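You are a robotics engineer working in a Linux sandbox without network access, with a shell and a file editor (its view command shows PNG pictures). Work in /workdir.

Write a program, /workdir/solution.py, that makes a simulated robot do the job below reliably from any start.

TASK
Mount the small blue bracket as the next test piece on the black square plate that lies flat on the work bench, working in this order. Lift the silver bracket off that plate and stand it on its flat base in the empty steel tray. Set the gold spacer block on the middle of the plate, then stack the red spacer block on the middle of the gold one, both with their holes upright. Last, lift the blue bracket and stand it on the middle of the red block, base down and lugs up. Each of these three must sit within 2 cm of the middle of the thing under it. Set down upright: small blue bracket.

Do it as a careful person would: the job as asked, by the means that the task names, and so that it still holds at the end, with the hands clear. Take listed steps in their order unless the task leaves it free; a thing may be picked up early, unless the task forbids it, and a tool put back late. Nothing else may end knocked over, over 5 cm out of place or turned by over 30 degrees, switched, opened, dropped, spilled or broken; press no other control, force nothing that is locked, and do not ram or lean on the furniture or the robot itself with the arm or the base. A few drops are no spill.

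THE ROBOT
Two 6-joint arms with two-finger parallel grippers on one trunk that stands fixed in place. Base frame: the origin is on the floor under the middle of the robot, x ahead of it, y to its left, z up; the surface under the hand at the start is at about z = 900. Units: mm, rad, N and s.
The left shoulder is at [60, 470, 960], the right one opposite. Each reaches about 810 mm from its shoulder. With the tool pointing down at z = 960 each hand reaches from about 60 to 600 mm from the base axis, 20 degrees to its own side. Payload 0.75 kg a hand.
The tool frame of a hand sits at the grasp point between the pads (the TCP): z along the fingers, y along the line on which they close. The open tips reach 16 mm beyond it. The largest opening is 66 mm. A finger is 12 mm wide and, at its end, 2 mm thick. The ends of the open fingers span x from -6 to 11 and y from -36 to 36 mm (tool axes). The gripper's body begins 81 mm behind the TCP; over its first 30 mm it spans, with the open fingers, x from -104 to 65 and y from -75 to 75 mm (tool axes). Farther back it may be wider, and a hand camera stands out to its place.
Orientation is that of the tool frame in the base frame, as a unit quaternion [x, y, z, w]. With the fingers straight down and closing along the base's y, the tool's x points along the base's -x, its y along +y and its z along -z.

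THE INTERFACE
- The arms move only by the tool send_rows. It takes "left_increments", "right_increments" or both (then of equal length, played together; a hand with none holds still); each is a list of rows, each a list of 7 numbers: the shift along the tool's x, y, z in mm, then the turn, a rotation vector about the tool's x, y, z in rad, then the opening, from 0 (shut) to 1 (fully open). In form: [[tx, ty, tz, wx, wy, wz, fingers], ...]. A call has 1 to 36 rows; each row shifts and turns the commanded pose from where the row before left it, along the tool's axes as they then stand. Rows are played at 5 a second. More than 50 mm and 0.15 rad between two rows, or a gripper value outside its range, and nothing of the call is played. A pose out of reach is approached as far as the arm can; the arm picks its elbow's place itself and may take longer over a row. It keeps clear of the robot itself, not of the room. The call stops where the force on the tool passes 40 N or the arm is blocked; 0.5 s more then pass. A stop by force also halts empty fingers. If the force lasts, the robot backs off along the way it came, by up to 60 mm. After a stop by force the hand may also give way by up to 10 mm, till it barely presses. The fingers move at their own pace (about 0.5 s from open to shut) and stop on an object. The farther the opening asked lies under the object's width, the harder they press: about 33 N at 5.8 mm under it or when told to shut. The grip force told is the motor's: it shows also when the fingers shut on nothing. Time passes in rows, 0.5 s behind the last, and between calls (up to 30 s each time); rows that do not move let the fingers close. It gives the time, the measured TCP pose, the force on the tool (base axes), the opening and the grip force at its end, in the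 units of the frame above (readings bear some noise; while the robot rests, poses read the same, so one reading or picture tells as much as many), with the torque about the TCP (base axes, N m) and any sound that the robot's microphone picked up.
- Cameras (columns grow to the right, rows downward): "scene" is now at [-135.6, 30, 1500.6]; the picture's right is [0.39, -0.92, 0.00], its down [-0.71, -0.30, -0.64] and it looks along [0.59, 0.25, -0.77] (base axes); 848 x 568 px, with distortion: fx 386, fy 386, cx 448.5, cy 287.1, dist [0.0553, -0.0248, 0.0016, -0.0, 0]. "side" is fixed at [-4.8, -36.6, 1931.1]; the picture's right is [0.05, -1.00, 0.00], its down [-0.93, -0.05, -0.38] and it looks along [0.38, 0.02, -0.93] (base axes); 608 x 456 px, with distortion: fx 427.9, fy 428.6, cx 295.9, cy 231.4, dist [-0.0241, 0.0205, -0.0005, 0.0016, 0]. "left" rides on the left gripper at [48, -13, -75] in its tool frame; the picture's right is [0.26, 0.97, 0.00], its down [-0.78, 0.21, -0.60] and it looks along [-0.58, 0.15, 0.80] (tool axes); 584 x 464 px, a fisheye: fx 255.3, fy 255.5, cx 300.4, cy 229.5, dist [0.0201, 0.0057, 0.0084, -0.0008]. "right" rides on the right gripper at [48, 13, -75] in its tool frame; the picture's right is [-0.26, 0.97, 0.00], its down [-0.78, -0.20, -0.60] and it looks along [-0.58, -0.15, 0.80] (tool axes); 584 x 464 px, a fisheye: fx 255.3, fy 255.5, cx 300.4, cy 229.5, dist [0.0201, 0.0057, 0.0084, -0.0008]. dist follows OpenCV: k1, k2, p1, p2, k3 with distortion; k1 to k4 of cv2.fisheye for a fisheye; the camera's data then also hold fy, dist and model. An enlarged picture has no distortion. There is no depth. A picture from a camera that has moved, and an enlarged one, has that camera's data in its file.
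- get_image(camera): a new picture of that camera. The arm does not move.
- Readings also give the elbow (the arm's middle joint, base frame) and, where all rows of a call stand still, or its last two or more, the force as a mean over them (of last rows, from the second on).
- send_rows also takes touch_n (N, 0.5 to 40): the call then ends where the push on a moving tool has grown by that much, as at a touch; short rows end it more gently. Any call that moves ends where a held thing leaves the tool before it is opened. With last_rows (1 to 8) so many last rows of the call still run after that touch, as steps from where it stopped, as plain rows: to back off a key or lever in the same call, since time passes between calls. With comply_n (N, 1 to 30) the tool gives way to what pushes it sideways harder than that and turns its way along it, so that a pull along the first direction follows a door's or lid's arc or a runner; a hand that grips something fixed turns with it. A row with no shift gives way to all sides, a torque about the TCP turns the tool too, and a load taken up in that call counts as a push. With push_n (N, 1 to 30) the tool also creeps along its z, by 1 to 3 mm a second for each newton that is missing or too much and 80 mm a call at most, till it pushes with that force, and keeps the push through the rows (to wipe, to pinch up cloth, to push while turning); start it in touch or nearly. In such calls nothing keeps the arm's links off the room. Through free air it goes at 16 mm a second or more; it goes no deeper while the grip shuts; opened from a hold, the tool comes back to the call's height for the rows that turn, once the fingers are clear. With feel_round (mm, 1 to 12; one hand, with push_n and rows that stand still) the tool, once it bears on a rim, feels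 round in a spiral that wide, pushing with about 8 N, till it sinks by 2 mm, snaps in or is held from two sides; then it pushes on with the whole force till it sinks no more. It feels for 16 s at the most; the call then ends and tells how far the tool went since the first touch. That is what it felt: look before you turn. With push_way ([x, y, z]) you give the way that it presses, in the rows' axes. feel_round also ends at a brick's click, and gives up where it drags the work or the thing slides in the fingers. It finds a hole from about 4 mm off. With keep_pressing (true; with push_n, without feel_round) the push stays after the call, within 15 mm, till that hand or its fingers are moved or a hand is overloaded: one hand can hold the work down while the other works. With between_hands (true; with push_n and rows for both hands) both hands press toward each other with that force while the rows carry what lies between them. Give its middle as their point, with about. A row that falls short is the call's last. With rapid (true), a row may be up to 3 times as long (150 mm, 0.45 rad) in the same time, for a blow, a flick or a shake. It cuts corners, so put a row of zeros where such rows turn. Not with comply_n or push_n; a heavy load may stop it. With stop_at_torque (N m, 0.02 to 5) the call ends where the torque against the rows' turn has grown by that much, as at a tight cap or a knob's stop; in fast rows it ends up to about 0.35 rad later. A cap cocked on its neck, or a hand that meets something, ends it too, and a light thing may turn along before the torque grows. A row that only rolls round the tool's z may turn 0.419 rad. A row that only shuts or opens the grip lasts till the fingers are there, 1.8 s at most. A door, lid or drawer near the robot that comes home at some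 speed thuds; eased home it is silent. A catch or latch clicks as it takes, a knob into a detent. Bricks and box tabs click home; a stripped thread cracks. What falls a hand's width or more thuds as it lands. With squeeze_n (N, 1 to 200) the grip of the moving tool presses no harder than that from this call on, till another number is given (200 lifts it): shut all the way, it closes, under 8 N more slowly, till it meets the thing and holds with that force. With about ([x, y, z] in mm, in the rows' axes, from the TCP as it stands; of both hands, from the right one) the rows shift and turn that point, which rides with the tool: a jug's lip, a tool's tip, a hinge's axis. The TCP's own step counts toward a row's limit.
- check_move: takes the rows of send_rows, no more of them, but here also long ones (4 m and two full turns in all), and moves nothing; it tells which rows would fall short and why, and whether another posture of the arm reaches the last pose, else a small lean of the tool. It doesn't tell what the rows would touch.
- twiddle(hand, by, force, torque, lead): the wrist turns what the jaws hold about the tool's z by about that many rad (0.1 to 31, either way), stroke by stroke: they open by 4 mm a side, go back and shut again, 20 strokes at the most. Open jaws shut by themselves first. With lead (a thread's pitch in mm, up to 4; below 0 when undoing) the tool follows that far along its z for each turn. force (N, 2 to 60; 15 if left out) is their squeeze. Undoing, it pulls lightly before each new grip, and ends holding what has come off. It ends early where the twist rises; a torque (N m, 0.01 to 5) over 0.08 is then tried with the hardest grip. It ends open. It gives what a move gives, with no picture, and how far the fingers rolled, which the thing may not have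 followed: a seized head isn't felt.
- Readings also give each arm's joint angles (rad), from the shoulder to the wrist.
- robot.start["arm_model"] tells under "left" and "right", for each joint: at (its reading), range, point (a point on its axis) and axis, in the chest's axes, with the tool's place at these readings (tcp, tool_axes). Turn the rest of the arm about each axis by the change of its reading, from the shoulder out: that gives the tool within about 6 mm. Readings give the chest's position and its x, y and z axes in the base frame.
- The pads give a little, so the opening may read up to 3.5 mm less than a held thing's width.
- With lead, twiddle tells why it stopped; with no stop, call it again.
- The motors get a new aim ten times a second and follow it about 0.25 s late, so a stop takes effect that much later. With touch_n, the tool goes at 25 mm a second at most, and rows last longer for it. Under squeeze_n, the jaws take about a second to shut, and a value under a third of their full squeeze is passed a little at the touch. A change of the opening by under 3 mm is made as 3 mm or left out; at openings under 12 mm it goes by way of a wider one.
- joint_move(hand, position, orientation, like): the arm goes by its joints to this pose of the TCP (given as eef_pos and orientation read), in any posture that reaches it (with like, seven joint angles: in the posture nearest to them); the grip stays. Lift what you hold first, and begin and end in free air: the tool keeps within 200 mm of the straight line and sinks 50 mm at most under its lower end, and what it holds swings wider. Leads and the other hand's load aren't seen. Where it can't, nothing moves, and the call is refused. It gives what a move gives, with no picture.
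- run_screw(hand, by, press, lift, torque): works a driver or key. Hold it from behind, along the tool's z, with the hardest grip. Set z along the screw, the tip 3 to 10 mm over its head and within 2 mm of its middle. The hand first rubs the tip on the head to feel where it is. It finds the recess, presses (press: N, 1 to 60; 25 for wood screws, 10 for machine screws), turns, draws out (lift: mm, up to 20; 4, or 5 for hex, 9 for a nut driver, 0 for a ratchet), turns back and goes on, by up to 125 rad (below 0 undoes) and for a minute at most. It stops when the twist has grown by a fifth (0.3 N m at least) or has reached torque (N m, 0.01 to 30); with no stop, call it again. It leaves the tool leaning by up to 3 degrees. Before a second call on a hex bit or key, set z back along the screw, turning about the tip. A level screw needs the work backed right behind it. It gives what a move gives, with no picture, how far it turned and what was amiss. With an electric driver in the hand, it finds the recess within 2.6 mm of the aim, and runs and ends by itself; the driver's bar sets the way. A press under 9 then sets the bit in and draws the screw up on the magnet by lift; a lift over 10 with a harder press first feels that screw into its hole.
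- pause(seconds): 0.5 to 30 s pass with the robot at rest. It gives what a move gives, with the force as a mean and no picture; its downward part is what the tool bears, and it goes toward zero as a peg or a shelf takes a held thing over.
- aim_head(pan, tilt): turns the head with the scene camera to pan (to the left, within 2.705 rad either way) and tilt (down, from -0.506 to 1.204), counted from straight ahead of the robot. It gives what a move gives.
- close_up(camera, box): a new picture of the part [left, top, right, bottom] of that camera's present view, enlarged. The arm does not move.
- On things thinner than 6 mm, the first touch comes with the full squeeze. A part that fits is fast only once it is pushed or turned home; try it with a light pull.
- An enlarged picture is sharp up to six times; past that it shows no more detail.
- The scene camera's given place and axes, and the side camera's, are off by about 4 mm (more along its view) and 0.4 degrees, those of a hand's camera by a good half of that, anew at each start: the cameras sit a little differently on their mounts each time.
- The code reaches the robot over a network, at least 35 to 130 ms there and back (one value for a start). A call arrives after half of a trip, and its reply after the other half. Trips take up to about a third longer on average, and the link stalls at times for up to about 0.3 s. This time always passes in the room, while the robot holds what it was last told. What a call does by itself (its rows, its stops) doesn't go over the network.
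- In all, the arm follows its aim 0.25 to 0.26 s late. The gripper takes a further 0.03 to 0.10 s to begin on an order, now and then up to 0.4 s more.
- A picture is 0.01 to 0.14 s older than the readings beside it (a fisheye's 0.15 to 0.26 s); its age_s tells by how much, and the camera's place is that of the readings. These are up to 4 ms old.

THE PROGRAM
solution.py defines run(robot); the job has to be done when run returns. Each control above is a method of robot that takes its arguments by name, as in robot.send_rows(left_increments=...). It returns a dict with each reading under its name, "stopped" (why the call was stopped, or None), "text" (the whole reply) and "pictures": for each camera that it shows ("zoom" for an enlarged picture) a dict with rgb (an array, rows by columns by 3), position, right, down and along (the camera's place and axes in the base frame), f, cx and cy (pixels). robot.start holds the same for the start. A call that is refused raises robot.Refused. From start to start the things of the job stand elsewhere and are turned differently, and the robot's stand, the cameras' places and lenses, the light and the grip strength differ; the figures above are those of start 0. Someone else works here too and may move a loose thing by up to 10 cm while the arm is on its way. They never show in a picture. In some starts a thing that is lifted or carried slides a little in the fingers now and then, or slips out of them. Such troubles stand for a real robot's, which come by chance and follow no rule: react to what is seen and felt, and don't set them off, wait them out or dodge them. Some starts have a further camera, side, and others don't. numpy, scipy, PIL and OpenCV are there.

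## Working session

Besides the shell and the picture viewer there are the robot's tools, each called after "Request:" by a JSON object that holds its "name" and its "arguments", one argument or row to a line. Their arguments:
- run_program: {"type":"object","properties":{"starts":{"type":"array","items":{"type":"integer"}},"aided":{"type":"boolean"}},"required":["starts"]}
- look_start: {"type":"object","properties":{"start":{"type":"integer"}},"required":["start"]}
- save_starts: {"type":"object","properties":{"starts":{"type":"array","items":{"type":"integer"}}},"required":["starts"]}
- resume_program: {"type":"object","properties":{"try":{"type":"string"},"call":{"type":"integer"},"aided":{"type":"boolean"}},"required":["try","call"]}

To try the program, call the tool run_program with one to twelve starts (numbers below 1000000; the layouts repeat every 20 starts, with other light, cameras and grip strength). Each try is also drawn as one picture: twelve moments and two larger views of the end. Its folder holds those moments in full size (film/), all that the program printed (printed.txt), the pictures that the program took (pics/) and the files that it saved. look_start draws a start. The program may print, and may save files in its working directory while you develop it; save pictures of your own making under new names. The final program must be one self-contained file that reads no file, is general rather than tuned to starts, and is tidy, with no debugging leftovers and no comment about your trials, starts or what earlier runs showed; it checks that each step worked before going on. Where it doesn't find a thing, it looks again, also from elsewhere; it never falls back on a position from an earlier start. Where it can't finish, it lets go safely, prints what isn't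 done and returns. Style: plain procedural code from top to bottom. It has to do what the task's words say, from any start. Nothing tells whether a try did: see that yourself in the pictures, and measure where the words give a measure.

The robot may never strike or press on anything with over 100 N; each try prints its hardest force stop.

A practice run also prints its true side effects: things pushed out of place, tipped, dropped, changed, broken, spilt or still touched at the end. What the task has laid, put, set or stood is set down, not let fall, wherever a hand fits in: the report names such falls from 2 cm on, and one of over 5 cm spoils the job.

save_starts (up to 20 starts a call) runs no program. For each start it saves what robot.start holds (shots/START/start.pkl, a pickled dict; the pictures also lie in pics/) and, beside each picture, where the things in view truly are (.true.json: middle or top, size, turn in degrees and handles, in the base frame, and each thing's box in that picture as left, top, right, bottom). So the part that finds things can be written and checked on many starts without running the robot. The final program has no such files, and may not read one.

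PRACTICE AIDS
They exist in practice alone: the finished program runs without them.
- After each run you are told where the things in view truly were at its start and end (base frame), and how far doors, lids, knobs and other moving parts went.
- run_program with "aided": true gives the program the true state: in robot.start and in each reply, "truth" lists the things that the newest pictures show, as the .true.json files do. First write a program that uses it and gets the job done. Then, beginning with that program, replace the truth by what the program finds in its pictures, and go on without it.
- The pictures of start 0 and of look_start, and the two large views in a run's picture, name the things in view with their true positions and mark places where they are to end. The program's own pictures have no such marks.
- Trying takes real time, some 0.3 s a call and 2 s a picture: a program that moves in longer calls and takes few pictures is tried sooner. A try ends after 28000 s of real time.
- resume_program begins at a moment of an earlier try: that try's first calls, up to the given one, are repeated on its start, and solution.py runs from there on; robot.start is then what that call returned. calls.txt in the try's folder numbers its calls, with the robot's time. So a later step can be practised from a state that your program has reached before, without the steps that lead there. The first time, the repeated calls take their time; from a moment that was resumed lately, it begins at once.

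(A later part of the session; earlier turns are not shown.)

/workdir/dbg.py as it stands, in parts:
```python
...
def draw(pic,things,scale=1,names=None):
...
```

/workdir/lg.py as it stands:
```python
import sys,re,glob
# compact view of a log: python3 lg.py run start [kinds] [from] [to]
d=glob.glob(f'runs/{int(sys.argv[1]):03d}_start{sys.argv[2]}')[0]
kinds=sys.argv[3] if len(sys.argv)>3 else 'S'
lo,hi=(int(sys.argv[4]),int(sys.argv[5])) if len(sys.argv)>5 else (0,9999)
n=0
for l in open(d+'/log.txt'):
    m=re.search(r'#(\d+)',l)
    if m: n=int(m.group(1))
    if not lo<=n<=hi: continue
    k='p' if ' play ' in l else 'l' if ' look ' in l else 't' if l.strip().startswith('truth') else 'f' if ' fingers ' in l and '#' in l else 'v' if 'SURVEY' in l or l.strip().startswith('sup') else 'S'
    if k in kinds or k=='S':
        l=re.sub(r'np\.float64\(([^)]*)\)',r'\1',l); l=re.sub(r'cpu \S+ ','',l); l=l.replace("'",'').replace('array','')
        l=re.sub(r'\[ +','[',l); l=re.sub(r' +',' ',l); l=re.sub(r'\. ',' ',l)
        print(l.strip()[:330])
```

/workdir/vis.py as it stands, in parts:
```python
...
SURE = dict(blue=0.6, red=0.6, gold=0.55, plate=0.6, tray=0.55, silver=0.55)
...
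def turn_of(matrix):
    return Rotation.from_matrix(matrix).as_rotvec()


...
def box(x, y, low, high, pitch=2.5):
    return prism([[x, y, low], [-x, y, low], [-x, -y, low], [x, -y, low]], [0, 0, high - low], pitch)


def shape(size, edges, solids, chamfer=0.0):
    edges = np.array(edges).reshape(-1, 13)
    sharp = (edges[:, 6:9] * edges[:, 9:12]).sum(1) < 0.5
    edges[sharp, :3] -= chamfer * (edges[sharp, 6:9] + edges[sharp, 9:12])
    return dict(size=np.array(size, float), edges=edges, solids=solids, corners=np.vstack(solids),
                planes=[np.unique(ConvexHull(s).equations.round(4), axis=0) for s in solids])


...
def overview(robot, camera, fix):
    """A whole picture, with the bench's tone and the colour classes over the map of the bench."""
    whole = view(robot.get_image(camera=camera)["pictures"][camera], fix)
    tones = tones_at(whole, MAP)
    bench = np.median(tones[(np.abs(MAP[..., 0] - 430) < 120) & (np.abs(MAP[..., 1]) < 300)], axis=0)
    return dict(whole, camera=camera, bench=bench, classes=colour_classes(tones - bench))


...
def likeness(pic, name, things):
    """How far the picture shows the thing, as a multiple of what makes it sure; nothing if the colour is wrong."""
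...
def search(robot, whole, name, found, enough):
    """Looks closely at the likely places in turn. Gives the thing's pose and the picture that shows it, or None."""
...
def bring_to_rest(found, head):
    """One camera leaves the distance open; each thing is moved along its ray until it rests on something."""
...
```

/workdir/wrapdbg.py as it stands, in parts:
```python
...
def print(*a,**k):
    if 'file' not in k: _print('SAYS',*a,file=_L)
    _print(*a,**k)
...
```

```bash
cd /workdir; for s in 4 9 2; do echo "=== $s"; python3 lg.py 15 $s Sv | cut -c1-300 | tail -n 32; done
```

```text
=== 4
PLAN gold->plate {hand: right, width: 40.0, opening: 66.0, cost: 10.0, under: plate, spot: ([485.6, -5.9, 905 ]), heading: 0.2} pick [348.9 -8.7 926.4 49.1 30 0 ]
SAYS Setback: the blue bracket is not where it was seen.
sup {red: 0.72, plate: 0.41} dz {red: 0, plate: 0}
#137 t137 SURVEY {plate: ([486, -6, 903], 0, 0), tray: ([532, -210, 911], 156, 0), gold: ([350, -8, 913], 48, 0), red: ([400, 194, 912], 24, 0), blue: ([429, -6, 923], -89, 24), silver: ([538, -209, 923], -150, 0)} missing [blue, tray, silver]
PLAN gold->plate {hand: right, opening: 66.0, cost: 10.4, under: plate, spot: ([485.5, -5.9, 905 ]), heading: 0.2} pick [350.8 -6.4 925.1 48.7 28.4 0.2]
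sup {red: 0.73, gold: 0.63, plate: 0.61, tray: 0.61, silver: 0.59, blue: 0.49} dz {red: 0, gold: 0, plate: 0, tray: 0, silver: 0, blue: -1}
#160 t163 SURVEY {plate: ([486, -6, 903], 0, 0), tray: ([532, -210, 911], 156, 0), gold: ([494, -7, 918], 10, 0), red: ([400, 194, 912], 24, 0), blue: ([441, -6, 914], 90, 89), silver: ([538, -209, 923], -150, 0)} missing []
PLAN red->gold {hand: left, width: 40.0, opening: 66.0, cost: 6.7, under: gold, spot: ([493.5, -7.4, 930 ]), heading: -0.9} pick [399.4 196.1 926.4 -65.9 35 0 ]
SAYS Setback: the blue bracket is not where it was seen.
sup {gold: 0.61, plate: 0.36, tray: 0.61, silver: 0.59} dz {gold: 0, plate: 0, tray: 0, silver: 0}
#183 t186 SURVEY {plate: ([486, -6, 902], 0, 0), tray: ([532, -210, 911], 156, 0), gold: ([495, -7, 918], 9, 0), red: ([400, 194, 913], 23, 0), blue: ([441, -6, 914], 90, 89), silver: ([538, -209, 923], -150, 0)} missing [blue]
PLAN red->gold {hand: left, opening: 66.0, cost: 4.8, under: gold, spot: ([495 , -7.3, 930 ]), heading: -0.5} pick [400.4 193.7 926 -66.5 34.6 0.1]
sup {gold: 0.71, plate: 0.55, tray: 0.61, silver: 0.59, blue: 0.5, red: 0.51} dz {gold: 0, plate: 0, tray: 0, silver: 0, blue: -2, red: 5}
#206 t206 SURVEY {plate: ([486, -6, 902], 0, 0), tray: ([532, -210, 911], 156, 0), gold: ([493, -7, 918], 10, 0), red: ([495, -9, 943], 58, 0), blue: ([440, -7, 914], 90, 90), silver: ([538, -209, 923], -150, 0)} missing []
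SAYS Setback: no hand can take the blue bracket to its place.
sup {red: 0.58, gold: 0.72, plate: 0.55, tray: 0.62, silver: 0.59, blue: 0.49} dz {red: 0, gold: 0, plate: 0, tray: 0, silver: 0, blue: -1}
#215 t210 SURVEY {plate: ([486, -6, 902], 0, 0), tray: ([532, -210, 911], 156, 0), gold: ([493, -7, 918], 10, 0), red: ([495, -9, 943], 56, 0), blue: ([440, -7, 914], 90, 90), silver: ([538, -209, 923], -150, 0)} missing []
SAYS Setback: no hand can take the blue bracket to its place.
sup {red: 0.59, gold: 0.71, plate: 0.56, tray: 0.61, silver: 0.59, blue: 0.5} dz {red: 0, gold: 0, plate: 0, tray: 0, silver: 0, blue: -2}
#224 t213 SURVEY {plate: ([486, -6, 902], 0, 0), tray: ([532, -210, 911], 156, 0), gold: ([493, -7, 918], 10, 0), red: ([495, -9, 943], 56, 0), blue: ([440, -7, 914], 90, 90), silver: ([538, -209, 923], -150, 0)} missing []
SAYS Setback: no hand can take the blue bracket to its place.
sup {red: 0.59, gold: 0.7, plate: 0.56, tray: 0.62, silver: 0.59, blue: 0.5} dz {red: 0, gold: 0, plate: 0, tray: 0, silver: 0, blue: -2}
#233 t216 SURVEY {plate: ([486, -6, 902], 0, 0), tray: ([532, -210, 911], 156, 0), gold: ([493, -7, 918], 10, 0), red: ([495, -9, 943], 56, 0), blue: ([440, -7, 914], 90, 90), silver: ([538, -209, 923], -150, 0)} missing []
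SAYS Setback: no hand can take the blue bracket to its place.
sup {red: 0.58, gold: 0.7, plate: 0.56, tray: 0.61, silver: 0.59, blue: 0.5} dz {red: 0, gold: 0, plate: 0, tray: 0, silver: 0, blue: -1}
#242 t219 SURVEY {plate: ([486, -6, 902], 0, 0), tray: ([532, -210, 911], 156, 0), gold: ([493, -7, 918], 9, 0), red: ([495, -9, 943], 56, 0), blue: ([440, -7, 914], 90, 90), silver: ([538, -209, 923], -150, 0)} missing []
SAYS Setback: no hand can take the blue bracket to its place.
sup {red: 0.59, gold: 0.7, plate: 0.55, tray: 0.61, silver: 0.59, blue: 0.5} dz {red: 0, gold: 0, plate: 0, tray: 0, silver: 0, blue: -2}
#251 t222 SURVEY {plate: ([486, -6, 902], 0, 0), tray: ([532, -210, 911], 156, 0), gold: ([493, -7, 918], 9, 0), red: ([495, -9, 943], 56, 0), blue: ([440, -7, 914], 90, 90), silver: ([538, -209, 923], -150, 0)} missing []
SAYS Setback: no hand can take the blue bracket to its place.
SAYS Not done: the blue bracket was not seen standing on the red block.
END t 226.7
=== 9
#79 t91 SURVEY {tray: ([381, -365, 911], 173, 0), plate: ([593, 96, 903], -2, 0), gold: ([297, 5, 913], 69, 0), red: ([361, 93, 913], 60, 0), blue: ([365, -46, 926], -86, 26), silver: ([454, -376, 934], 170, 19)} missing []
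PLAN silver->tray {hand: right, width: 28.0, opening: 54.0, cost: 3.6, under: tray, spot: ([381.3, -365.3, 904 ]), heading: 0.3} pick [453 -375.9 941.5 -9.6 29.6 1.2]
sup {red: 0.82, gold: 0.74, tray: 0.74, silver: 0.63, blue: 0.47} dz {red: 0, gold: 0, tray: 0, silver: 0, blue: -4}
sup {red: 0.82, gold: 0.74, tray: 0.74, silver: 0.63, blue: 0.47, plate: 0.57} dz {red: 0, gold: 0, tray: 0, silver: 0, blue: -4, plate: 0}
#123 t131 SURVEY {tray: ([381, -365, 911], 173, 0), plate: ([411, -49, 903], -1, 0), gold: ([297, 5, 913], 68, 0), red: ([361, 93, 913], 60, 0), blue: ([365, -46, 926], -87, 26), silver: ([384, -363, 923], -159, 0)} missing []
PLAN blue->None {hand: right, width: 28.0, opening: 54.0, cost: 0.8, under: None, spot: ([304., -84., 900.]), heading: 1.0} pick [361.3 -45.8 932.5 97.5 12.8 -27.3]
SAYS Setback: the blue bracket is not where it was seen.
sup {red: 0.82, gold: 0.74, tray: 0.75, silver: 0.62, blue: 0.46} dz {red: 0, gold: 0, tray: 0, silver: 0, blue: -4}
sup {red: 0.82, gold: 0.74, tray: 0.75, silver: 0.62, blue: 0.44, plate: 0.59} dz {red: 0, gold: 0, tray: 0, silver: 0, blue: -9, plate: 0}
#151 t158 SURVEY {tray: ([381, -365, 911], 173, 0), plate: ([400, -48, 903], 0, 0), gold: ([297, 5, 913], 68, 0), red: ([361, 93, 913], 60, 0), blue: ([361, -46, 931], -87, 26), silver: ([384, -363, 923], -159, 0)} missing []
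PLAN blue->None {hand: right, width: 28.0, opening: 54.0, cost: 2.3, under: None, spot: ([304., -108., 900.]), heading: 1.0} pick [357.2 -45.3 937.5 97.6 12.8 -27.3]
SAYS Setback: the blue bracket is not where it was seen.
sup {red: 0.82, gold: 0.73, plate: 0.55, tray: 0.74, silver: 0.62, blue: 0.48} dz {red: 0, gold: 0, plate: 0, tray: 0, silver: 0, blue: 0}
#167 t176 SURVEY {tray: ([381, -365, 911], 173, 0), plate: ([403, -48, 903], 0, 0), gold: ([297, 5, 913], 68, 0), red: ([361, 93, 913], 60, 0), blue: ([366, -45, 923], -90, 27), silver: ([384, -363, 923], -159, 0)} missing []
PLAN blue->None {hand: right, width: 28.0, opening: 54.0, cost: 2.2, under: None, spot: ([304., -84., 900.]), heading: 1.0} pick [362.7 -44.8 930.8 96.7 13.2 -27.8]
SAYS Setback: the blue bracket is not where it was seen.
sup {red: 0.82, gold: 0.73, plate: 0.55, tray: 0.75, silver: 0.62, blue: 0.47} dz {red: 0, gold: 0, plate: 0, tray: 0, silver: 0, blue: -1}
#187 t197 SURVEY {tray: ([381, -365, 911], 173, 0), plate: ([403, -48, 902], 0, 0), gold: ([297, 5, 913], 68, 0), red: ([361, 93, 913], 60, 0), blue: ([366, -45, 923], -90, 27), silver: ([384, -363, 923], -159, 0)} missing []
PLAN blue->None {hand: right, width: 28.0, opening: 54.0, cost: 2.4, under: None, spot: ([304., -84., 900.]), heading: 1.0} pick [363.6 -42.9 928.8 89.7 -0.2 -27.1]
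SAYS Setback: the blue bracket is not where it was seen.
sup {red: 0.82, gold: 0.73, plate: 0.55, tray: 0.75, silver: 0.62, blue: 0.47} dz {red: 0, gold: 0, plate: 0, tray: 0, silver: 0, blue: -1}
#209 t218 SURVEY {tray: ([381, -365, 911], 173, 0), plate: ([403, -48, 902], 0, 0), gold: ([297, 5, 913], 68, 0), red: ([361, 93, 913], 60, 0), blue: ([366, -46, 923], -90, 26), silver: ([384, -363, 923], -159, 0)} missing []
PLAN blue->None {hand: right, width: 28.0, opening: 54.0, cost: 3.7, under: None, spot: ([304., -84., 900.]), heading: 1.0} pick [362.7 -45 930.7 96.9 13.4 -27.8]
SAYS Setback: the blue bracket is not where it was seen.
sup {red: 0.82, gold: 0.73, plate: 0.55, tray: 0.75, silver: 0.62, blue: 0.47} dz {red: 0, gold: 0, plate: 0, tray: 0, silver: 0, blue: 0}
#229 t240 SURVEY {tray: ([381, -365, 911], 173, 0), plate: ([403, -48, 902], 0, 0), gold: ([297, 5, 913], 68, 0), red: ([361, 93, 913], 60, 0), blue: ([366, -46, 923], -90, 26), silver: ([384, -363, 923], -159, 0)} missing []
PLAN blue->None {hand: left, width: 28.0, opening: 54.0, cost: 3.8, under: None, spot: ([448., 84., 900.]), heading: -0.7} pick [362.7 -46.2 930.7 -97 13.2 27.8]
SAYS Setback: the blue bracket is not where it was seen.
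SAYS Not done: the gold block was not seen standing on the black plate.
SAYS Not done: the red block was not seen standing on the gold block.
SAYS Not done: the blue bracket was not seen standing on the red block.
END t 263.0
=== 2
sup {blue: 0.82, red: 0.81, gold: 0.76, plate: 0.96, tray: 0.8, silver: 0.78} dz {blue: 1, red: 4, gold: 1, plate: 4, tray: -4, silver: -4}
#10 t8 SURVEY {plate: ([475, -58, 903], 0, 0), tray: ([478, -257, 911], 10, 0), gold: ([324, -186, 913], 38, 0), red: ([420, 167, 913], 33, 0), silver: ([476, -58, 924], 89, 0), blue: ([499, 46, 919], 1, 0)} missing []
PLAN silver->None {hand: right, width: 28.0, opening: 54.0, cost: 3.9, under: None, spot: ([376., -60., 900.]), heading: 0.9} pick [476 -59.1 933.1 89.9 25 -0 ]
HARNESS rim silver 3.519982949267852
sup {blue: 0.81, red: 0.81, gold: 0.74, plate: 0.95, tray: 0.78, silver: 0.37} dz {blue: 0, red: 0, gold: 0, plate: 0, tray: 0, silver: 0}
#44 t39 SURVEY {plate: ([475, -58, 902], 0, 0), tray: ([478, -257, 911], 10, 0), gold: ([324, -186, 913], 38, 0), red: ([420, 167, 913], 33, 0), silver: ([638, 150, 914], 89, 90), blue: ([499, 46, 919], 1, 0)} missing []
PLAN blue->None {hand: left, width: 28.0, opening: 54.0, cost: 6.4, under: None, spot: ([496., 60., 900.]), heading: -0.7} pick [498 46 928.4 1.6 30 0 ]
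HARNESS rim blue 11.210052223535161
HARNESS over
sup {blue: 0.51, red: 0.81, gold: 0.76, plate: 0.45, tray: 0.77, silver: 0.41} dz {blue: -2, red: 4, gold: 1, plate: -2, tray: -4, silver: -5}
#79 t81 SURVEY {tray: ([478, -257, 911], 10, 0), plate: ([633, 156, 903], 0, 0), gold: ([324, -186, 913], 38, 0), blue: ([423, -55, 924], -90, 28), red: ([420, 167, 913], 33, 0), silver: ([604, 148, 929], 90, 29)} missing []
SAYS Setback: no hand can take the silver bracket to its place.
sup {blue: 0.51, red: 0.81, gold: 0.74, plate: 0.55, tray: 0.78, silver: 0.47} dz {blue: 0, red: 0, gold: 0, plate: 0, tray: 0, silver: -2}
#92 t94 SURVEY {tray: ([478, -257, 911], 10, 0), plate: ([632, 156, 902], 0, 0), gold: ([324, -186, 913], 38, 0), blue: ([423, -55, 924], -90, 28), red: ([420, 167, 913], 33, 0), silver: ([705, -254, 925], 86, 34)} missing []
SAYS Setback: no hand can take the silver bracket to its place.
sup {blue: 0.52, red: 0.81, gold: 0.74, plate: 0.54, tray: 0.78, silver: 0.47} dz {blue: 0, red: 0, gold: 0, plate: 0, tray: 0, silver: -2}
#105 t104 SURVEY {tray: ([478, -257, 911], 10, 0), plate: ([632, 156, 902], 0, 0), gold: ([324, -186, 913], 38, 0), blue: ([423, -55, 924], -90, 28), red: ([420, 167, 913], 33, 0), silver: ([705, -254, 925], 86, 34)} missing []
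SAYS Setback: no hand can take the silver bracket to its place.
sup {blue: 0.52, red: 0.81, gold: 0.74, plate: 0.56, tray: 0.78, silver: 0.42} dz {blue: 0, red: 0, gold: 0, plate: 0, tray: 0, silver: -2}
#118 t114 SURVEY {tray: ([478, -257, 911], 10, 0), plate: ([632, 156, 903], 0, 0), gold: ([324, -186, 912], 38, 0), blue: ([423, -55, 924], -90, 28), red: ([420, 167, 913], 33, 0), silver: ([703, -251, 924], 90, 34)} missing []
SAYS Setback: no hand can take the silver bracket to its place.
sup {red: 0.81, gold: 0.74, plate: 0.55, tray: 0.79, blue: 0.5, silver: 0.46} dz {red: 0, gold: 0, plate: 0, tray: 0, blue: -2, silver: -1}
#132 t124 SURVEY {tray: ([478, -257, 911], 10, 0), plate: ([632, 156, 903], 0, 0), gold: ([324, -186, 913], 38, 0), blue: ([423, -55, 924], -90, 28), red: ([420, 167, 913], 33, 0), silver: ([706, -252, 924], 90, 34)} missing []
SAYS Setback: no hand can take the silver bracket to its place.
sup {blue: 0.51, red: 0.82, gold: 0.74, plate: 0.57, tray: 0.79, silver: 0.46} dz {blue: 0, red: 0, gold: 0, plate: 0, tray: 0, silver: -2}
#145 t135 SURVEY {tray: ([478, -257, 911], 10, 0), plate: ([632, 156, 902], 0, 0), gold: ([324, -186, 913], 38, 0), blue: ([423, -55, 924], -90, 28), red: ([420, 167, 913], 33, 0), silver: ([705, -254, 925], 86, 34)} missing []
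SAYS Setback: no hand can take the silver bracket to its place.
SAYS Not done: the silver bracket was not seen standing on the steel tray.
SAYS Not done: the gold block was not seen standing on the black plate.
SAYS Not done: the red block was not seen standing on the gold block.
SAYS Not done: the blue bracket was not seen standing on the red block.
END t 146.4
```

```bash
cd /workdir; ls runs/015_start9/*survey.jpg runs/015_start2/*survey.jpg runs/015_start4/*survey.jpg | head -40; python3 lg.py 15 9 Slt 100 150 | cut -c1-330
```

```text
runs/015_start2/d010_survey.jpg
runs/015_start2/d044_survey.jpg
runs/015_start2/d079_survey.jpg
runs/015_start2/d092_survey.jpg
runs/015_start2/d105_survey.jpg
runs/015_start2/d118_survey.jpg
runs/015_start2/d132_survey.jpg
runs/015_start2/d145_survey.jpg
runs/015_start4/d010_survey.jpg
runs/015_start4/d041_survey.jpg
runs/015_start4/d071_survey.jpg
runs/015_start4/d104_survey.jpg
runs/015_start4/d137_survey.jpg
runs/015_start4/d160_survey.jpg
runs/015_start4/d183_survey.jpg
runs/015_start4/d206_survey.jpg
runs/015_start4/d215_survey.jpg
runs/015_start4/d224_survey.jpg
runs/015_start4/d233_survey.jpg
runs/015_start4/d242_survey.jpg
runs/015_start4/d251_survey.jpg
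runs/015_start9/d010_survey.jpg
runs/015_start9/d041_survey.jpg
runs/015_start9/d073_survey.jpg
runs/015_start9/d079_survey.jpg
runs/015_start9/d117_survey.jpg
runs/015_start9/d123_survey.jpg
runs/015_start9/d145_survey.jpg
runs/015_start9/d151_survey.jpg
runs/015_start9/d167_survey.jpg
runs/015_start9/d187_survey.jpg
runs/015_start9/d209_survey.jpg
runs/015_start9/d229_survey.jpg
truth [(plain , [382.0, -359.0, 923.0], -160.0, 0), (spacer, [296.0, 5.0, 912.0], 69.0, 0), (black , [420.0, -47.0, 902.0], -90.0, 0), (spacer, [359.0, 92.0, 912.0], -119.0, 0), (small , [369.0, -45.0, 922.0], -90.0, 14), (steel , [381.0, -362.0, 911.0], -6.0, 0)]
#118 look None -> {re: 0.82/81} err [-7.3 -4.1 6.3] [-4.4 -0.2 -0.1] mount 0.0 {go: 0.67/79, bl: 0.44/167}
truth [(plain , [382.0, -359.0, 923.0], -160.0, 0), (spacer, [296.0, 5.0, 912.0], 69.0, 0), (black , [420.0, -47.0, 902.0], -90.0, 0), (spacer, [359.0, 92.0, 912.0], -119.0, 0), (small , [369.0, -45.0, 922.0], -90.0, 14), (steel , [381.0, -362.0, 911.0], -6.0, 0)]
PLAN blue->None {hand: right, width: 28.0, opening: 54.0, cost: 0.8, under: None, spot: ([304., -84., 900.]), heading: 1.0} pick [361.3 -45.8 932.5 97.5 12.8 -27.3]
#125 look blue -> {pl: 0.54/62, go: 0.41/15, bl: 0.43/127} err [0.3 -0.8 6.1] [-1.3 0.8 -1.5] mount -1.1 {re: 0.77/75}
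#127 look blue -> {pl: 0.51/57, go: 0.38/9, bl: 0.43/132} err [-0.4 -0.5 5.8] [-1.2 0.9 -1.4] mount -1.1 {re: 0.82/73}
#129 look blue -> {pl: 0.50/53, go: 0.30/11, bl: 0.38/139} err [-0.9 -0.5 5.9] [-1.1 1 -1.3] mount -1.1 {re: 0.82/81}
SAYS Setback: the blue bracket is not where it was seen.
#146 look None -> {re: 0.81/81} err [-5.2 -1.2 5.3] [-5 0.4 -0.3] mount 0.0 {go: 0.66/80, bl: 0.45/153}
```

View /workdir/runs/015_start9/d123_survey.jpg

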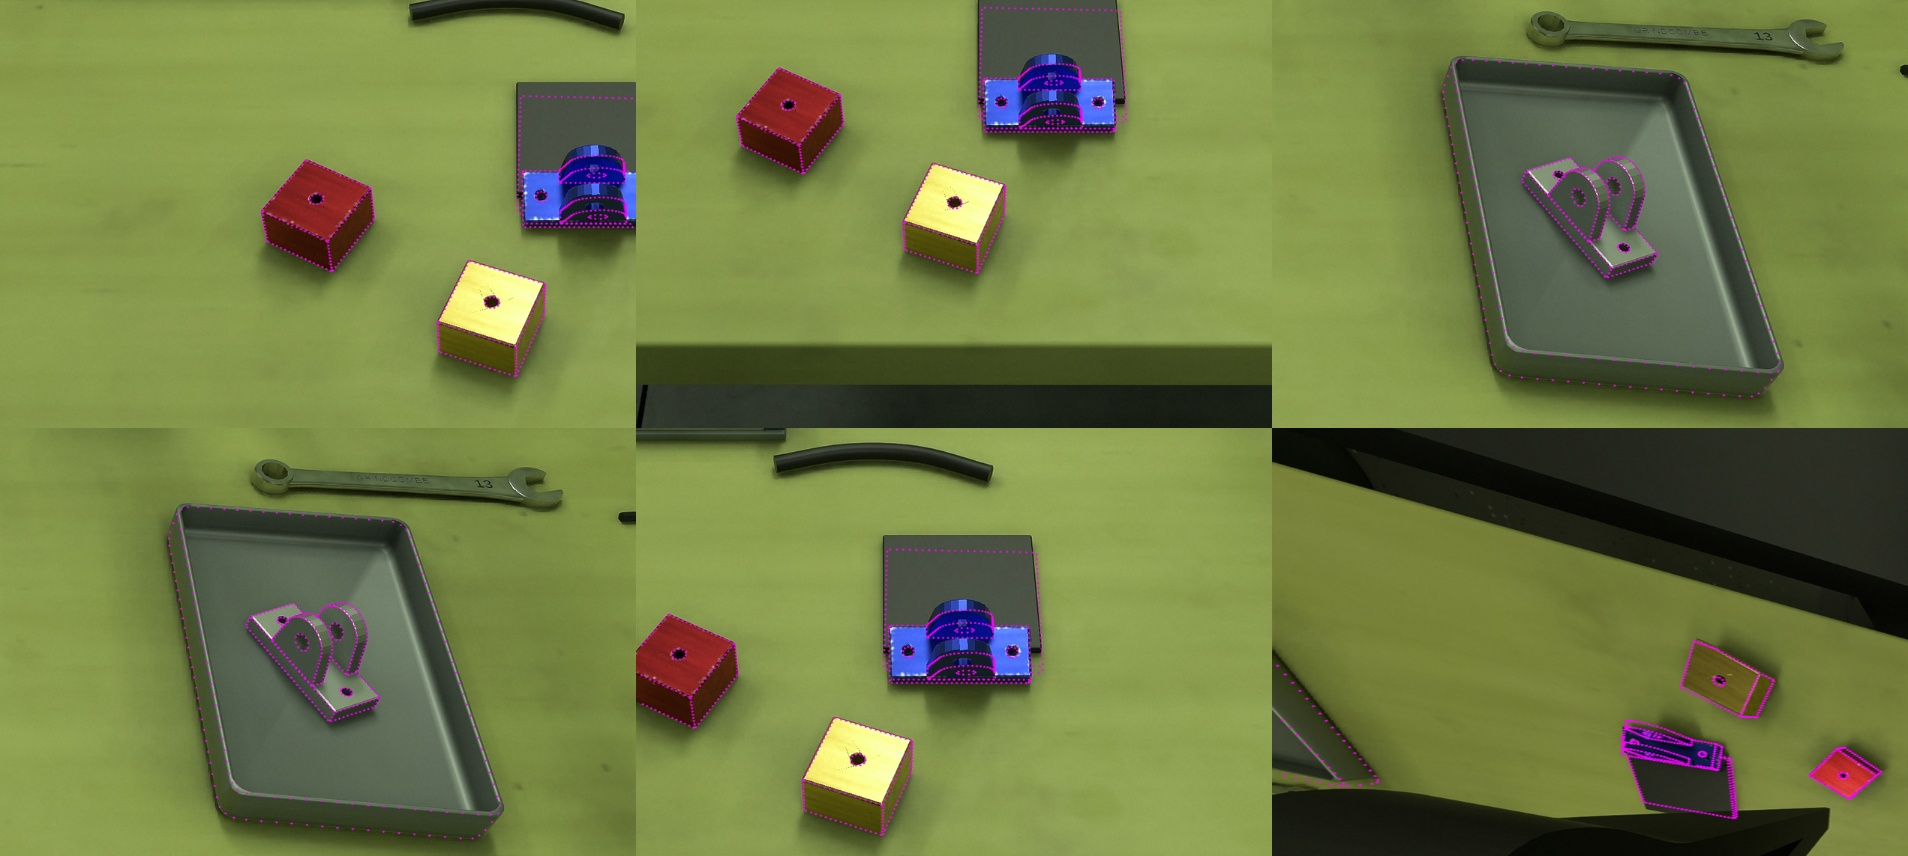

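View /workdir/runs/015_start2/d079_survey.jpg

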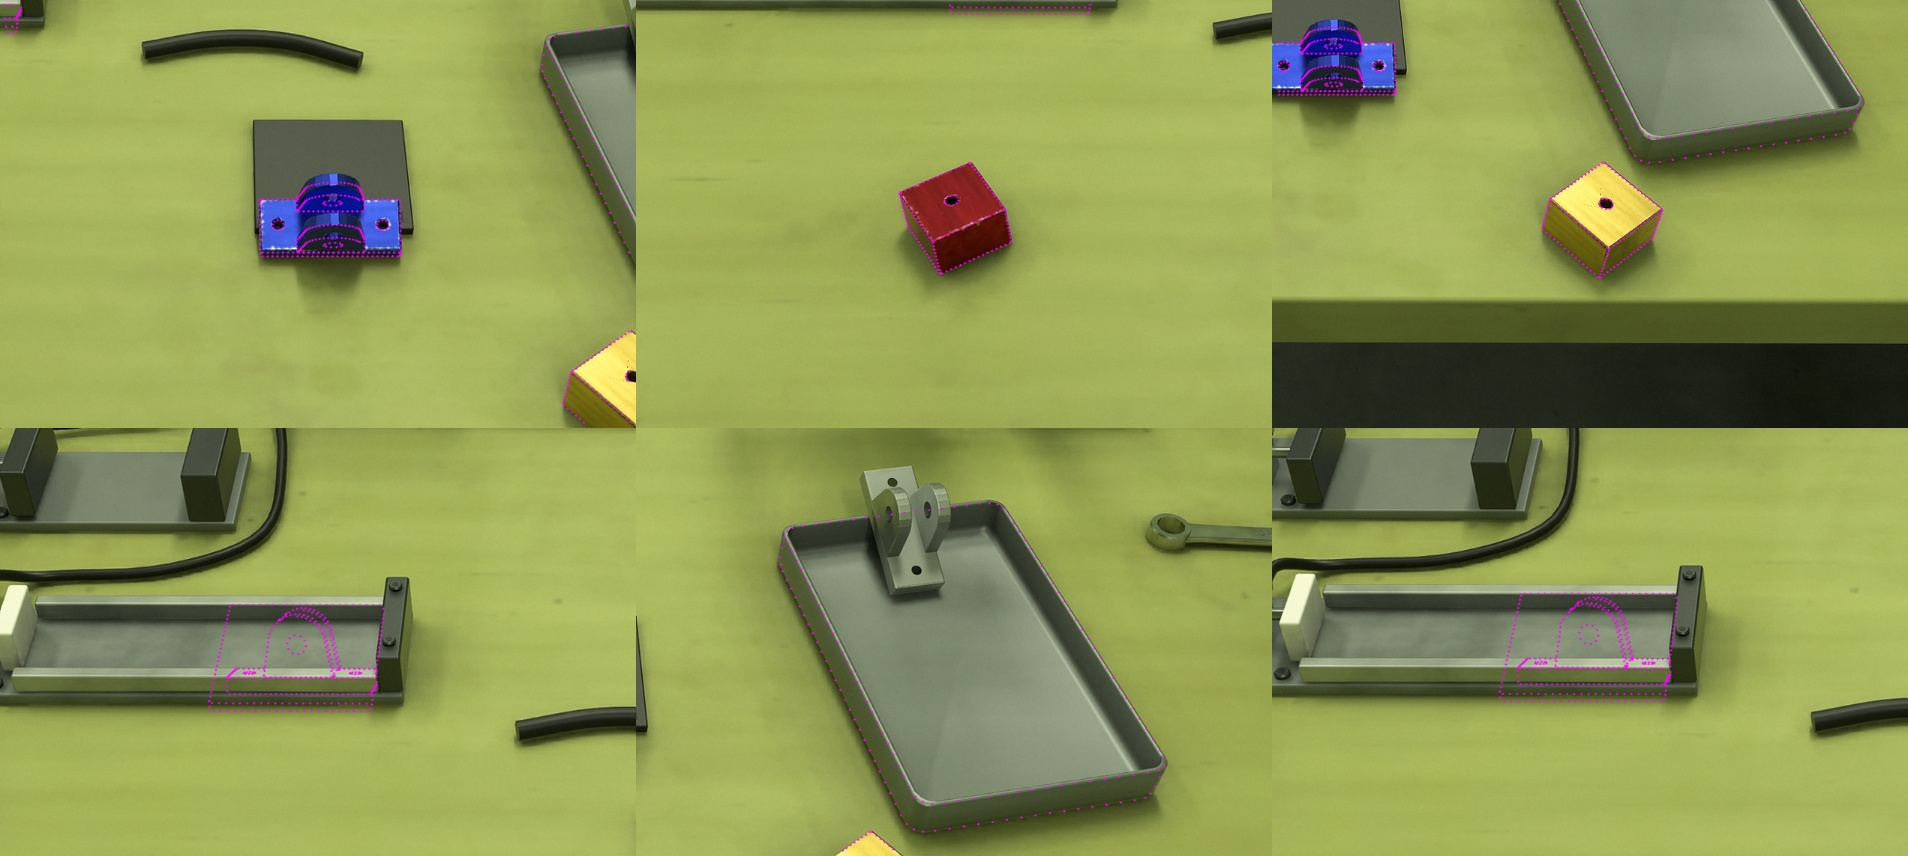

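```bash
cd /workdir; ls runs/015_start2/pics | head -80 | tr '\n' ' '; echo; sed -n 66,82p runs/015_start2/calls.txt | cut -c1-200; cat runs/015_start2/pics/$(ls runs/015_start2/pics | grep zoom.json | head -1); for s in 4 9 2; do grep -n "HARNESS over" -B1 -A0 runs/015_start$s/log.txt | cut -c1-80; done; ls *.py
```

```text
000_left.json 000_left.png 000_right.json 000_right.png 000_scene.json 000_scene.png 000_side.json 000_side.png 005_scene.json 005_scene.png 006_zoom.json 006_zoom.png 007_zoom.json 007_zoom.png 008_zoom.json 008_zoom.png 009_zoom.json 009_zoom.png 010_zoom.json 010_zoom.png 011_zoom.json 011_zoom.png 014_right.json 014_right.png 016_right.json 016_right.png 018_right.json 018_right.png 020_right.json 020_right.png 023_right.json 023_right.png 028_right.json 028_right.png 030_right.json 030_right.png 039_scene.json 039_scene.png 040_zoom.json 040_zoom.png 041_zoom.json 041_zoom.png 042_zoom.json 042_zoom.png 043_zoom.json 043_zoom.png 044_zoom.json 044_zoom.png 045_zoom.json 045_zoom.png 046_zoom.json 046_zoom.png 047_zoom.json 047_zoom.png 048_zoom.json 048_zoom.png 050_zoom.json 050_zoom.png 051_zoom.json 051_zoom.png 054_left.json 054_left.png 056_left.json 056_left.png 058_left.json 058_left.png 060_left.json 060_left.png 063_left.json 063_left.png 068_left.json 068_left.png 070_left.json 070_left.png 079_scene.json 079_scene.png 080_zoom.json 080_zoom.png 081_zoom.json 081_zoom.png 
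66 81.2 s aim_head
67 81.2 s get_image
68 81.4 s close_up
69 82.3 s close_up
70 82.6 s close_up
71 82.9 s close_up
72 83.1 s close_up
73 83.3 s close_up
74 83.6 s close_up
75 83.9 s close_up
76 85.1 s close_up
77 89.4 s close_up
78 90.4 s close_up
79 91.3 s close_up
80 93.5 s aim_head
81 93.6 s get_image
82 93.7 s close_up
{"position": [-128.0, 0.1, 1503.0], "right": [0.0007, -1.0, 0.0], "down": [-0.751, -0.0005, -0.6603], "along": [0.6603, 0.0005, -0.751], "f": 2284.1, "cx": 542.9, "cy": 497.0, "age_s": 0.036}58-  #62 t74 play l n1 goal [ 300.1  470.  1129.9    0.    -0.     0. ] miss [-2
59:HARNESS over
58-  #62 t76 play l n1 goal [ 299.8  470.1 1129.9    0.    -0.     0. ] miss [-1
59:HARNESS over
58-  #65 t80 play l n1 goal [ 300.2  469.9 1130.1    0.    -0.     0. ] miss [ 0
59:HARNESS over
act.py
an1.py
an10.py
an11.py
an2.py
an3.py
an4.py
an5.py
an6.py
an7.py
an8.py
an9.py
core.py
dbg.py
geo0.py
geo1.py
harness.py
lg.py
m.py
mont.py
replay.py
solution.py
st.py
t_look.py
t_plan.py
t_replay.py
t_survey.py
tab.py
vis.py
wrapdbg.py
```

```bash
cd /workdir; cat t_survey.py; cat runs/015_start2/pics/079_scene.json; echo; python3 -c "
from PIL import Image
print(Image.open('runs/015_start2/pics/080_zoom.png').size)"; ls runs | tr '\n' ' '; ls shots | tr '\n' ' '
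```

```text
def run(robot):
    import time
    s=robot.start
    rows={}
    for h,y in(('left',470),('right',-470)):
        R=Rotation.from_quat(s[h+'_orientation']).as_matrix(); d=R.T@(np.array([300,y,1150])-s[h+'_eef_pos'])/14
        rows[h+'_increments']=[[*map(float,d),0,0,0,1]]*14
    robot.send_rows(**rows)
    r=robot.aim_head(pan=0,tilt=.85)
    global match,bring_to_rest
    m0=match
    def match(pic,name,*a):
        t=time.process_time(); r=m0(pic,name,*a); print('  match',name,np.round(a[0]),a[1],round(r[0],2),None if r[1] is None else np.round(r[1][:3,3]),round(time.process_time()-t,2)); return r
    b0=bring_to_rest
    def bring_to_rest(found):
        th=b0(found)
        ims=[cv2.resize(draw(p,th),(636,428)) for n,(f,p) in found.items()]
        ims+=[ims[0]*0]*(6-len(ims))
        cv2.imwrite('survey.jpg',np.vstack([np.hstack(ims[:3]),np.hstack(ims[3:])]))
        print('sup',{n:round(support(p,n,th)[0],2) for n,(f,p) in found.items()})
        return th
    t=time.process_time()
    th,free=survey(robot,{})
    print('cpu',time.process_time()-t)
    cv2.imwrite('free.png',free.astype(np.uint8)[::-1,::-1]*255)
    tr=truth_things(robot.get_image(camera='scene')['truth'])
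    for n in tr:
        if n in th:
            e=np.degrees(turn_of(th[n][:3,:3]@tr[n][:3,:3].T)[2])
            print('ERR',n,np.round(th[n][:3,3]-tr[n][:3,3],1),round((e+45)%90-45,1))
        else: print('ERR',n,'missing')
{"position": [-128.0, 0.1, 1503.0], "right": [0.0007, -1.0, 0.0], "down": [-0.751, -0.0005, -0.6603], "along": [0.6603, 0.0005, -0.751], "f": 362.9, "cx": 448.5, "cy": 287.1, "fy": 363.0, "dist": [0.0553, -0.0248, 0.0016, -0.0, 0], "model": "radial", "age_s": 0.048}
(848, 572)
002_start0 003_start15 003_start4 005_start0 005_start15 005_start17 005_start3 006_start0 006_start1 007_start1 007_start2 007_start3 007_start4 007_start5 007_start6 008_start6 008_start7 008_start8 008_start9 009_start10 009_start11 009_start12 009_start13 010_start14 010_start15 010_start7 011_start15 011_start16 011_start18 011_start19 012_start20 012_start21 012_start22 012_start23 012_start24 012_start25 012_start26 012_start27 012_start28 012_start29 013_start3 013_start6 013_start9 014_start2 014_start4 014_start9 015_start2 015_start4 015_start9 0 1 10 1029 11 1130 12 120 1231 13 1332 14 1433 15 1534 16 1635 17 1736 18 1837 19 1938 2 2039 221 3 322 4 423 5 524 6 625 7 726 8 827 9 928 
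```

```bash
cd /workdir; cat > emu.py <<'E'
import glob,json,re,os,ast,numpy as np,cv2
def load(p):
    d=json.load(open(p[:-4]+'.json')); d['rgb']=cv2.imread(p)[...,::-1].copy(); return d
def cases(run):
    """surveys of a run: (whole, zooms, truth)"""
    ps=sorted(glob.glob(run+'/pics/*.png')); out=[]
    for p in ps:
        k=os.path.basename(p)
        if k.startswith('000'): continue
        if 'scene' in k: out.append([p,[]]); on=True
        elif 'zoom' in k and out and on: out[-1][1].append(p)
        else: on=False
    L=open(run+'/log.txt').read().split('\n')
    tr=[ast.literal_eval(L[i+1].strip()[6:]) if L[i+1].strip().startswith('truth') else None for i,l in enumerate(L) if 'SURVEY' in l]
    return [(w,z,t) for (w,z),t in zip(out,tr)] if len(out)==len(tr) else []
class Emu:
    def __init__(s,w,z):
        s.w=load(w); s.z=[load(p) for p in z]; s.n=0
    def get_image(s,camera):
        assert camera=='scene'; return dict(pictures=dict(scene=s.w))
    def close_up(s,camera,box):
        s.n+=1
        w=s.w; K=np.array([[w['f'],0,w['cx']],[0,w['fy'],w['cy']],[0,0,1]]); D=np.array(w['dist'],float)
        sc=848/(box[2]-box[0]); c=cv2.undistortPoints(np.array([[[(box[0]+box[2])/2,(box[1]+box[3])/2]]],float),K,D)[0,0]
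        f=w['f']*sc; K2=np.array([[f,0,424-f*c[0]],[0,f,286-f*c[1]],[0,0,1]])
        mx,my=cv2.initUndistortRectifyMap(K,D,None,K2,(848,572),cv2.CV_32FC1)
        im=cv2.remap(w['rgb'],mx,my,cv2.INTER_CUBIC).astype(np.float32)
        def cen(z): return np.hypot((424-z['cx'])/z['f']-c[0],(286-z['cy'])/z['f']-c[1])
        for z in sorted(s.z,key=lambda z:-cen(z)):
            a=f/z['f']; M=np.array([[a,0,K2[0,2]-a*z['cx']],[0,a,K2[1,2]-a*z['cy']]])
            m=cv2.warpAffine(np.ones(z['rgb'].shape[:2],np.float32),M,(848,572))
            m=cv2.blur(cv2.erode(m,np.ones((31,31))),(27,27))[...,None]
            zz=cv2.warpAffine(z['rgb'],M,(848,572),flags=cv2.INTER_CUBIC)
            im=im*(1-m)+zz*m
        p={k:w[k] for k in('position','right','down','along')}; p.update(f=f,cx=K2[0,2],cy=K2[1,2],rgb=im.clip(0,255).astype(np.uint8))
        return dict(pictures=dict(zoom=p))
E
cat > t_emu.py <<'E'
import sys,time
from emu import *
exec(open('vis.py').read()+open('act.py').read())
from dbg import draw
np.set_printoptions(precision=1,suppress=True,linewidth=200)
run_,k=sys.argv[1],int(sys.argv[2])
w,z,t=cases('runs/'+run_)[k]; print(w,len(z),t)
r=Emu(w,z); head=overview(r,'scene',np.eye(4)); found={}
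_m=matches
def matches(pic,name,around,radius,att,things):
    t0=time.process_time(); fs=list(_m(pic,name,around,radius,att,things))
    if fs:
        ls=[likeness(pic,name,{**things,name:f}) for f in fs]; f=fs[int(np.argmax(ls))]
        print('  ',name,around[:2],radius,turn_of(att).round(2).tolist(),'%.2f'%max(ls),f[:3,3],'tilt %.0f'%np.degrees(np.arccos(f[2,2])),'%.1fs'%(time.process_time()-t0))
    return fs
for n in SURE:
    h=search(r,head,n,found,0.7)
    if h: found[n]=h
th=bring_to_rest(found,head['frame'][:3,3])
ims=[cv2.resize(draw(p,th),(636,428)) for n,(f,p) in found.items()]; ims+=[ims[0]*0]*(6-len(ims))
cv2.imwrite('o.jpg',np.vstack([np.hstack(ims[:3]),np.hstack(ims[3:])]))
E
python3 t_emu.py 015_start2 2; for r in runs/01[0-5]*; do python3 -c "
from emu import *
print('$r',len(cases('$r')),end='; ')"; done
```

```text
runs/015_start2/pics/079_scene.png 12 [('plain ', [552.0, -242.0, 935.0], -170.0, 23), ('spacer', [321.0, -187.0, 912.0], 38.0, 0), ('black ', [470.0, -59.0, 902.0], -90.0, 0), ('spacer', [415.0, 165.0, 912.0], -147.0, 0), ('small ', [422.0, -56.0, 922.0], -90.0, 18), ('steel ', [474.0, -257.0, 911.0], -169.0, 0)]
   blue [440. -52.] 25 [0.0, 0.0, 0.0] 0.61 [427.7 -55.9 920.9] tilt 0 0.2s
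   blue [440. -52.] 25 [1.57, 0.0, 0.0] 0.59 [435.8 -56.3 913.5] tilt 90 0.2s
   blue [440. -52.] 25 [0.0, 0.3, 0.0] 0.53 [419.4 -54.8 927.8] tilt 16 0.2s
   blue [440. -52.] 25 [0.5, 0.0, 0.0] 0.86 [425.7 -55.6 921. ] tilt 29 0.2s
   red [424. 168.] 25 [0.0, 0.0, 0.0] 1.37 [417.4 166.3 915.5] tilt 0 0.1s
   gold [ 328. -184.] 25 [0.0, 0.0, 0.0] 1.41 [ 323.8 -186.1  913.4] tilt 0 0.1s
   plate [ 716. -368.] 25 [0.0, 0.0, 0.0] 0.62 [ 720.5 -367.2  903. ] tilt 0 0.1s
   plate [632. 144.] 25 [0.0, 0.0, 0.0] 0.93 [636.6 155.9 900.8] tilt 2 0.1s
   plate [628. 384.] 25 [0.0, 0.0, 0.0] 0.82 [636.4 402.3 900.9] tilt 2 0.1s
   tray [ 488. -260.] 25 [0.0, 0.0, 0.0] 1.38 [ 482.4 -258.5  906.7] tilt 1 0.2s
   silver [636.6 155.9] 40 [0.0, 0.0, 0.0] 0.66 [631.7 116.9 919.6] tilt 1 0.2s
   silver [636.6 155.9] 40 [1.57, 0.0, 0.0] 0.65 [637.7 150.7 914.6] tilt 90 0.3s
   silver [636.6 155.9] 40 [0.0, 0.3, 0.0] 0.58 [626.1 115.3 929.2] tilt 19 0.3s
   silver [636.6 155.9] 40 [0.5, 0.0, 0.0] 0.74 [610.6 149.1 923.5] tilt 29 0.3s
   silver [ 482.4 -258.5] 90 [0.0, 0.0, 0.0] 0.42 [ 560.8 -249.2  920.2] tilt 0 0.8s
   silver [ 482.4 -258.5] 90 [1.57, 0.0, 0.0] 0.42 [ 564.1 -257.9  913.3] tilt 93 1.5s
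   silver [ 482.4 -258.5] 90 [0.0, 0.3, 0.0] 0.59 [ 550.9 -245.3  928.8] tilt 17 1.6s
   silver [ 482.4 -258.5] 90 [0.5, 0.0, 0.0] 0.50 [ 554.8 -234.8  922.9] tilt 28 2.0s
   silver [ 716. -264.] 25 [0.0, 0.0, 0.0] 0.63 [ 720.3 -259.8  919. ] tilt 0 0.2s
   silver [ 716. -264.] 25 [1.57, 0.0, 0.0] 0.62 [ 688.6 -251.9  915.1] tilt 90 0.2s
   silver [ 716. -264.] 25 [0.0, 0.3, 0.0] 0.62 [ 707.5 -252.5  929.1] tilt 13 0.2s
   silver [ 716. -264.] 25 [0.5, 0.0, 0.0] 0.77 [ 706.  -252.3  922.1] tilt 34 0.2s
   silver [484. -60.] 25 [0.0, 0.0, 0.0] 0.67 [476.1 -32.6 920.3] tilt 0 0.2s
   silver [484. -60.] 25 [1.57, 0.0, 0.0] 0.57 [455.  -75.8 914.3] tilt 91 0.2s
   silver [484. -60.] 25 [0.0, 0.3, 0.0] 0.45 [440.3 -55.8 929.1] tilt 16 0.2s
   silver [484. -60.] 25 [0.5, 0.0, 0.0] 0.51 [446.7 -55.7 924.3] tilt 31 0.2s
   silver [632. 124.] 25 [0.0, 0.0, 0.0] 0.63 [631.4 117.5 919.8] tilt 1 0.2s
   silver [632. 124.] 25 [1.57, 0.0, 0.0] 0.61 [639.1 150.  913.7] tilt 90 0.2s
   silver [632. 124.] 25 [0.0, 0.3, 0.0] 0.59 [621.2 115.6 929.1] tilt 16 0.2s
   silver [632. 124.] 25 [0.5, 0.0, 0.0] 0.67 [601.3 147.6 923.7] tilt 25 0.2s
runs/010_start14 6; runs/010_start15 10; runs/010_start7 5; runs/011_start15 6; runs/011_start16 7; runs/011_start18 7; runs/011_start19 5; runs/012_start20 5; runs/012_start21 7; runs/012_start22 8; runs/012_start23 6; runs/012_start24 5; runs/012_start25 6; runs/012_start26 7; runs/012_start27 13; runs/012_start28 7; runs/012_start29 6; runs/013_start3 11; runs/013_start6 11; runs/013_start9 8; runs/014_start2 3; runs/014_start4 3; runs/014_start9 3; runs/015_start2 8; runs/015_start4 13; runs/015_start9 9; 
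```

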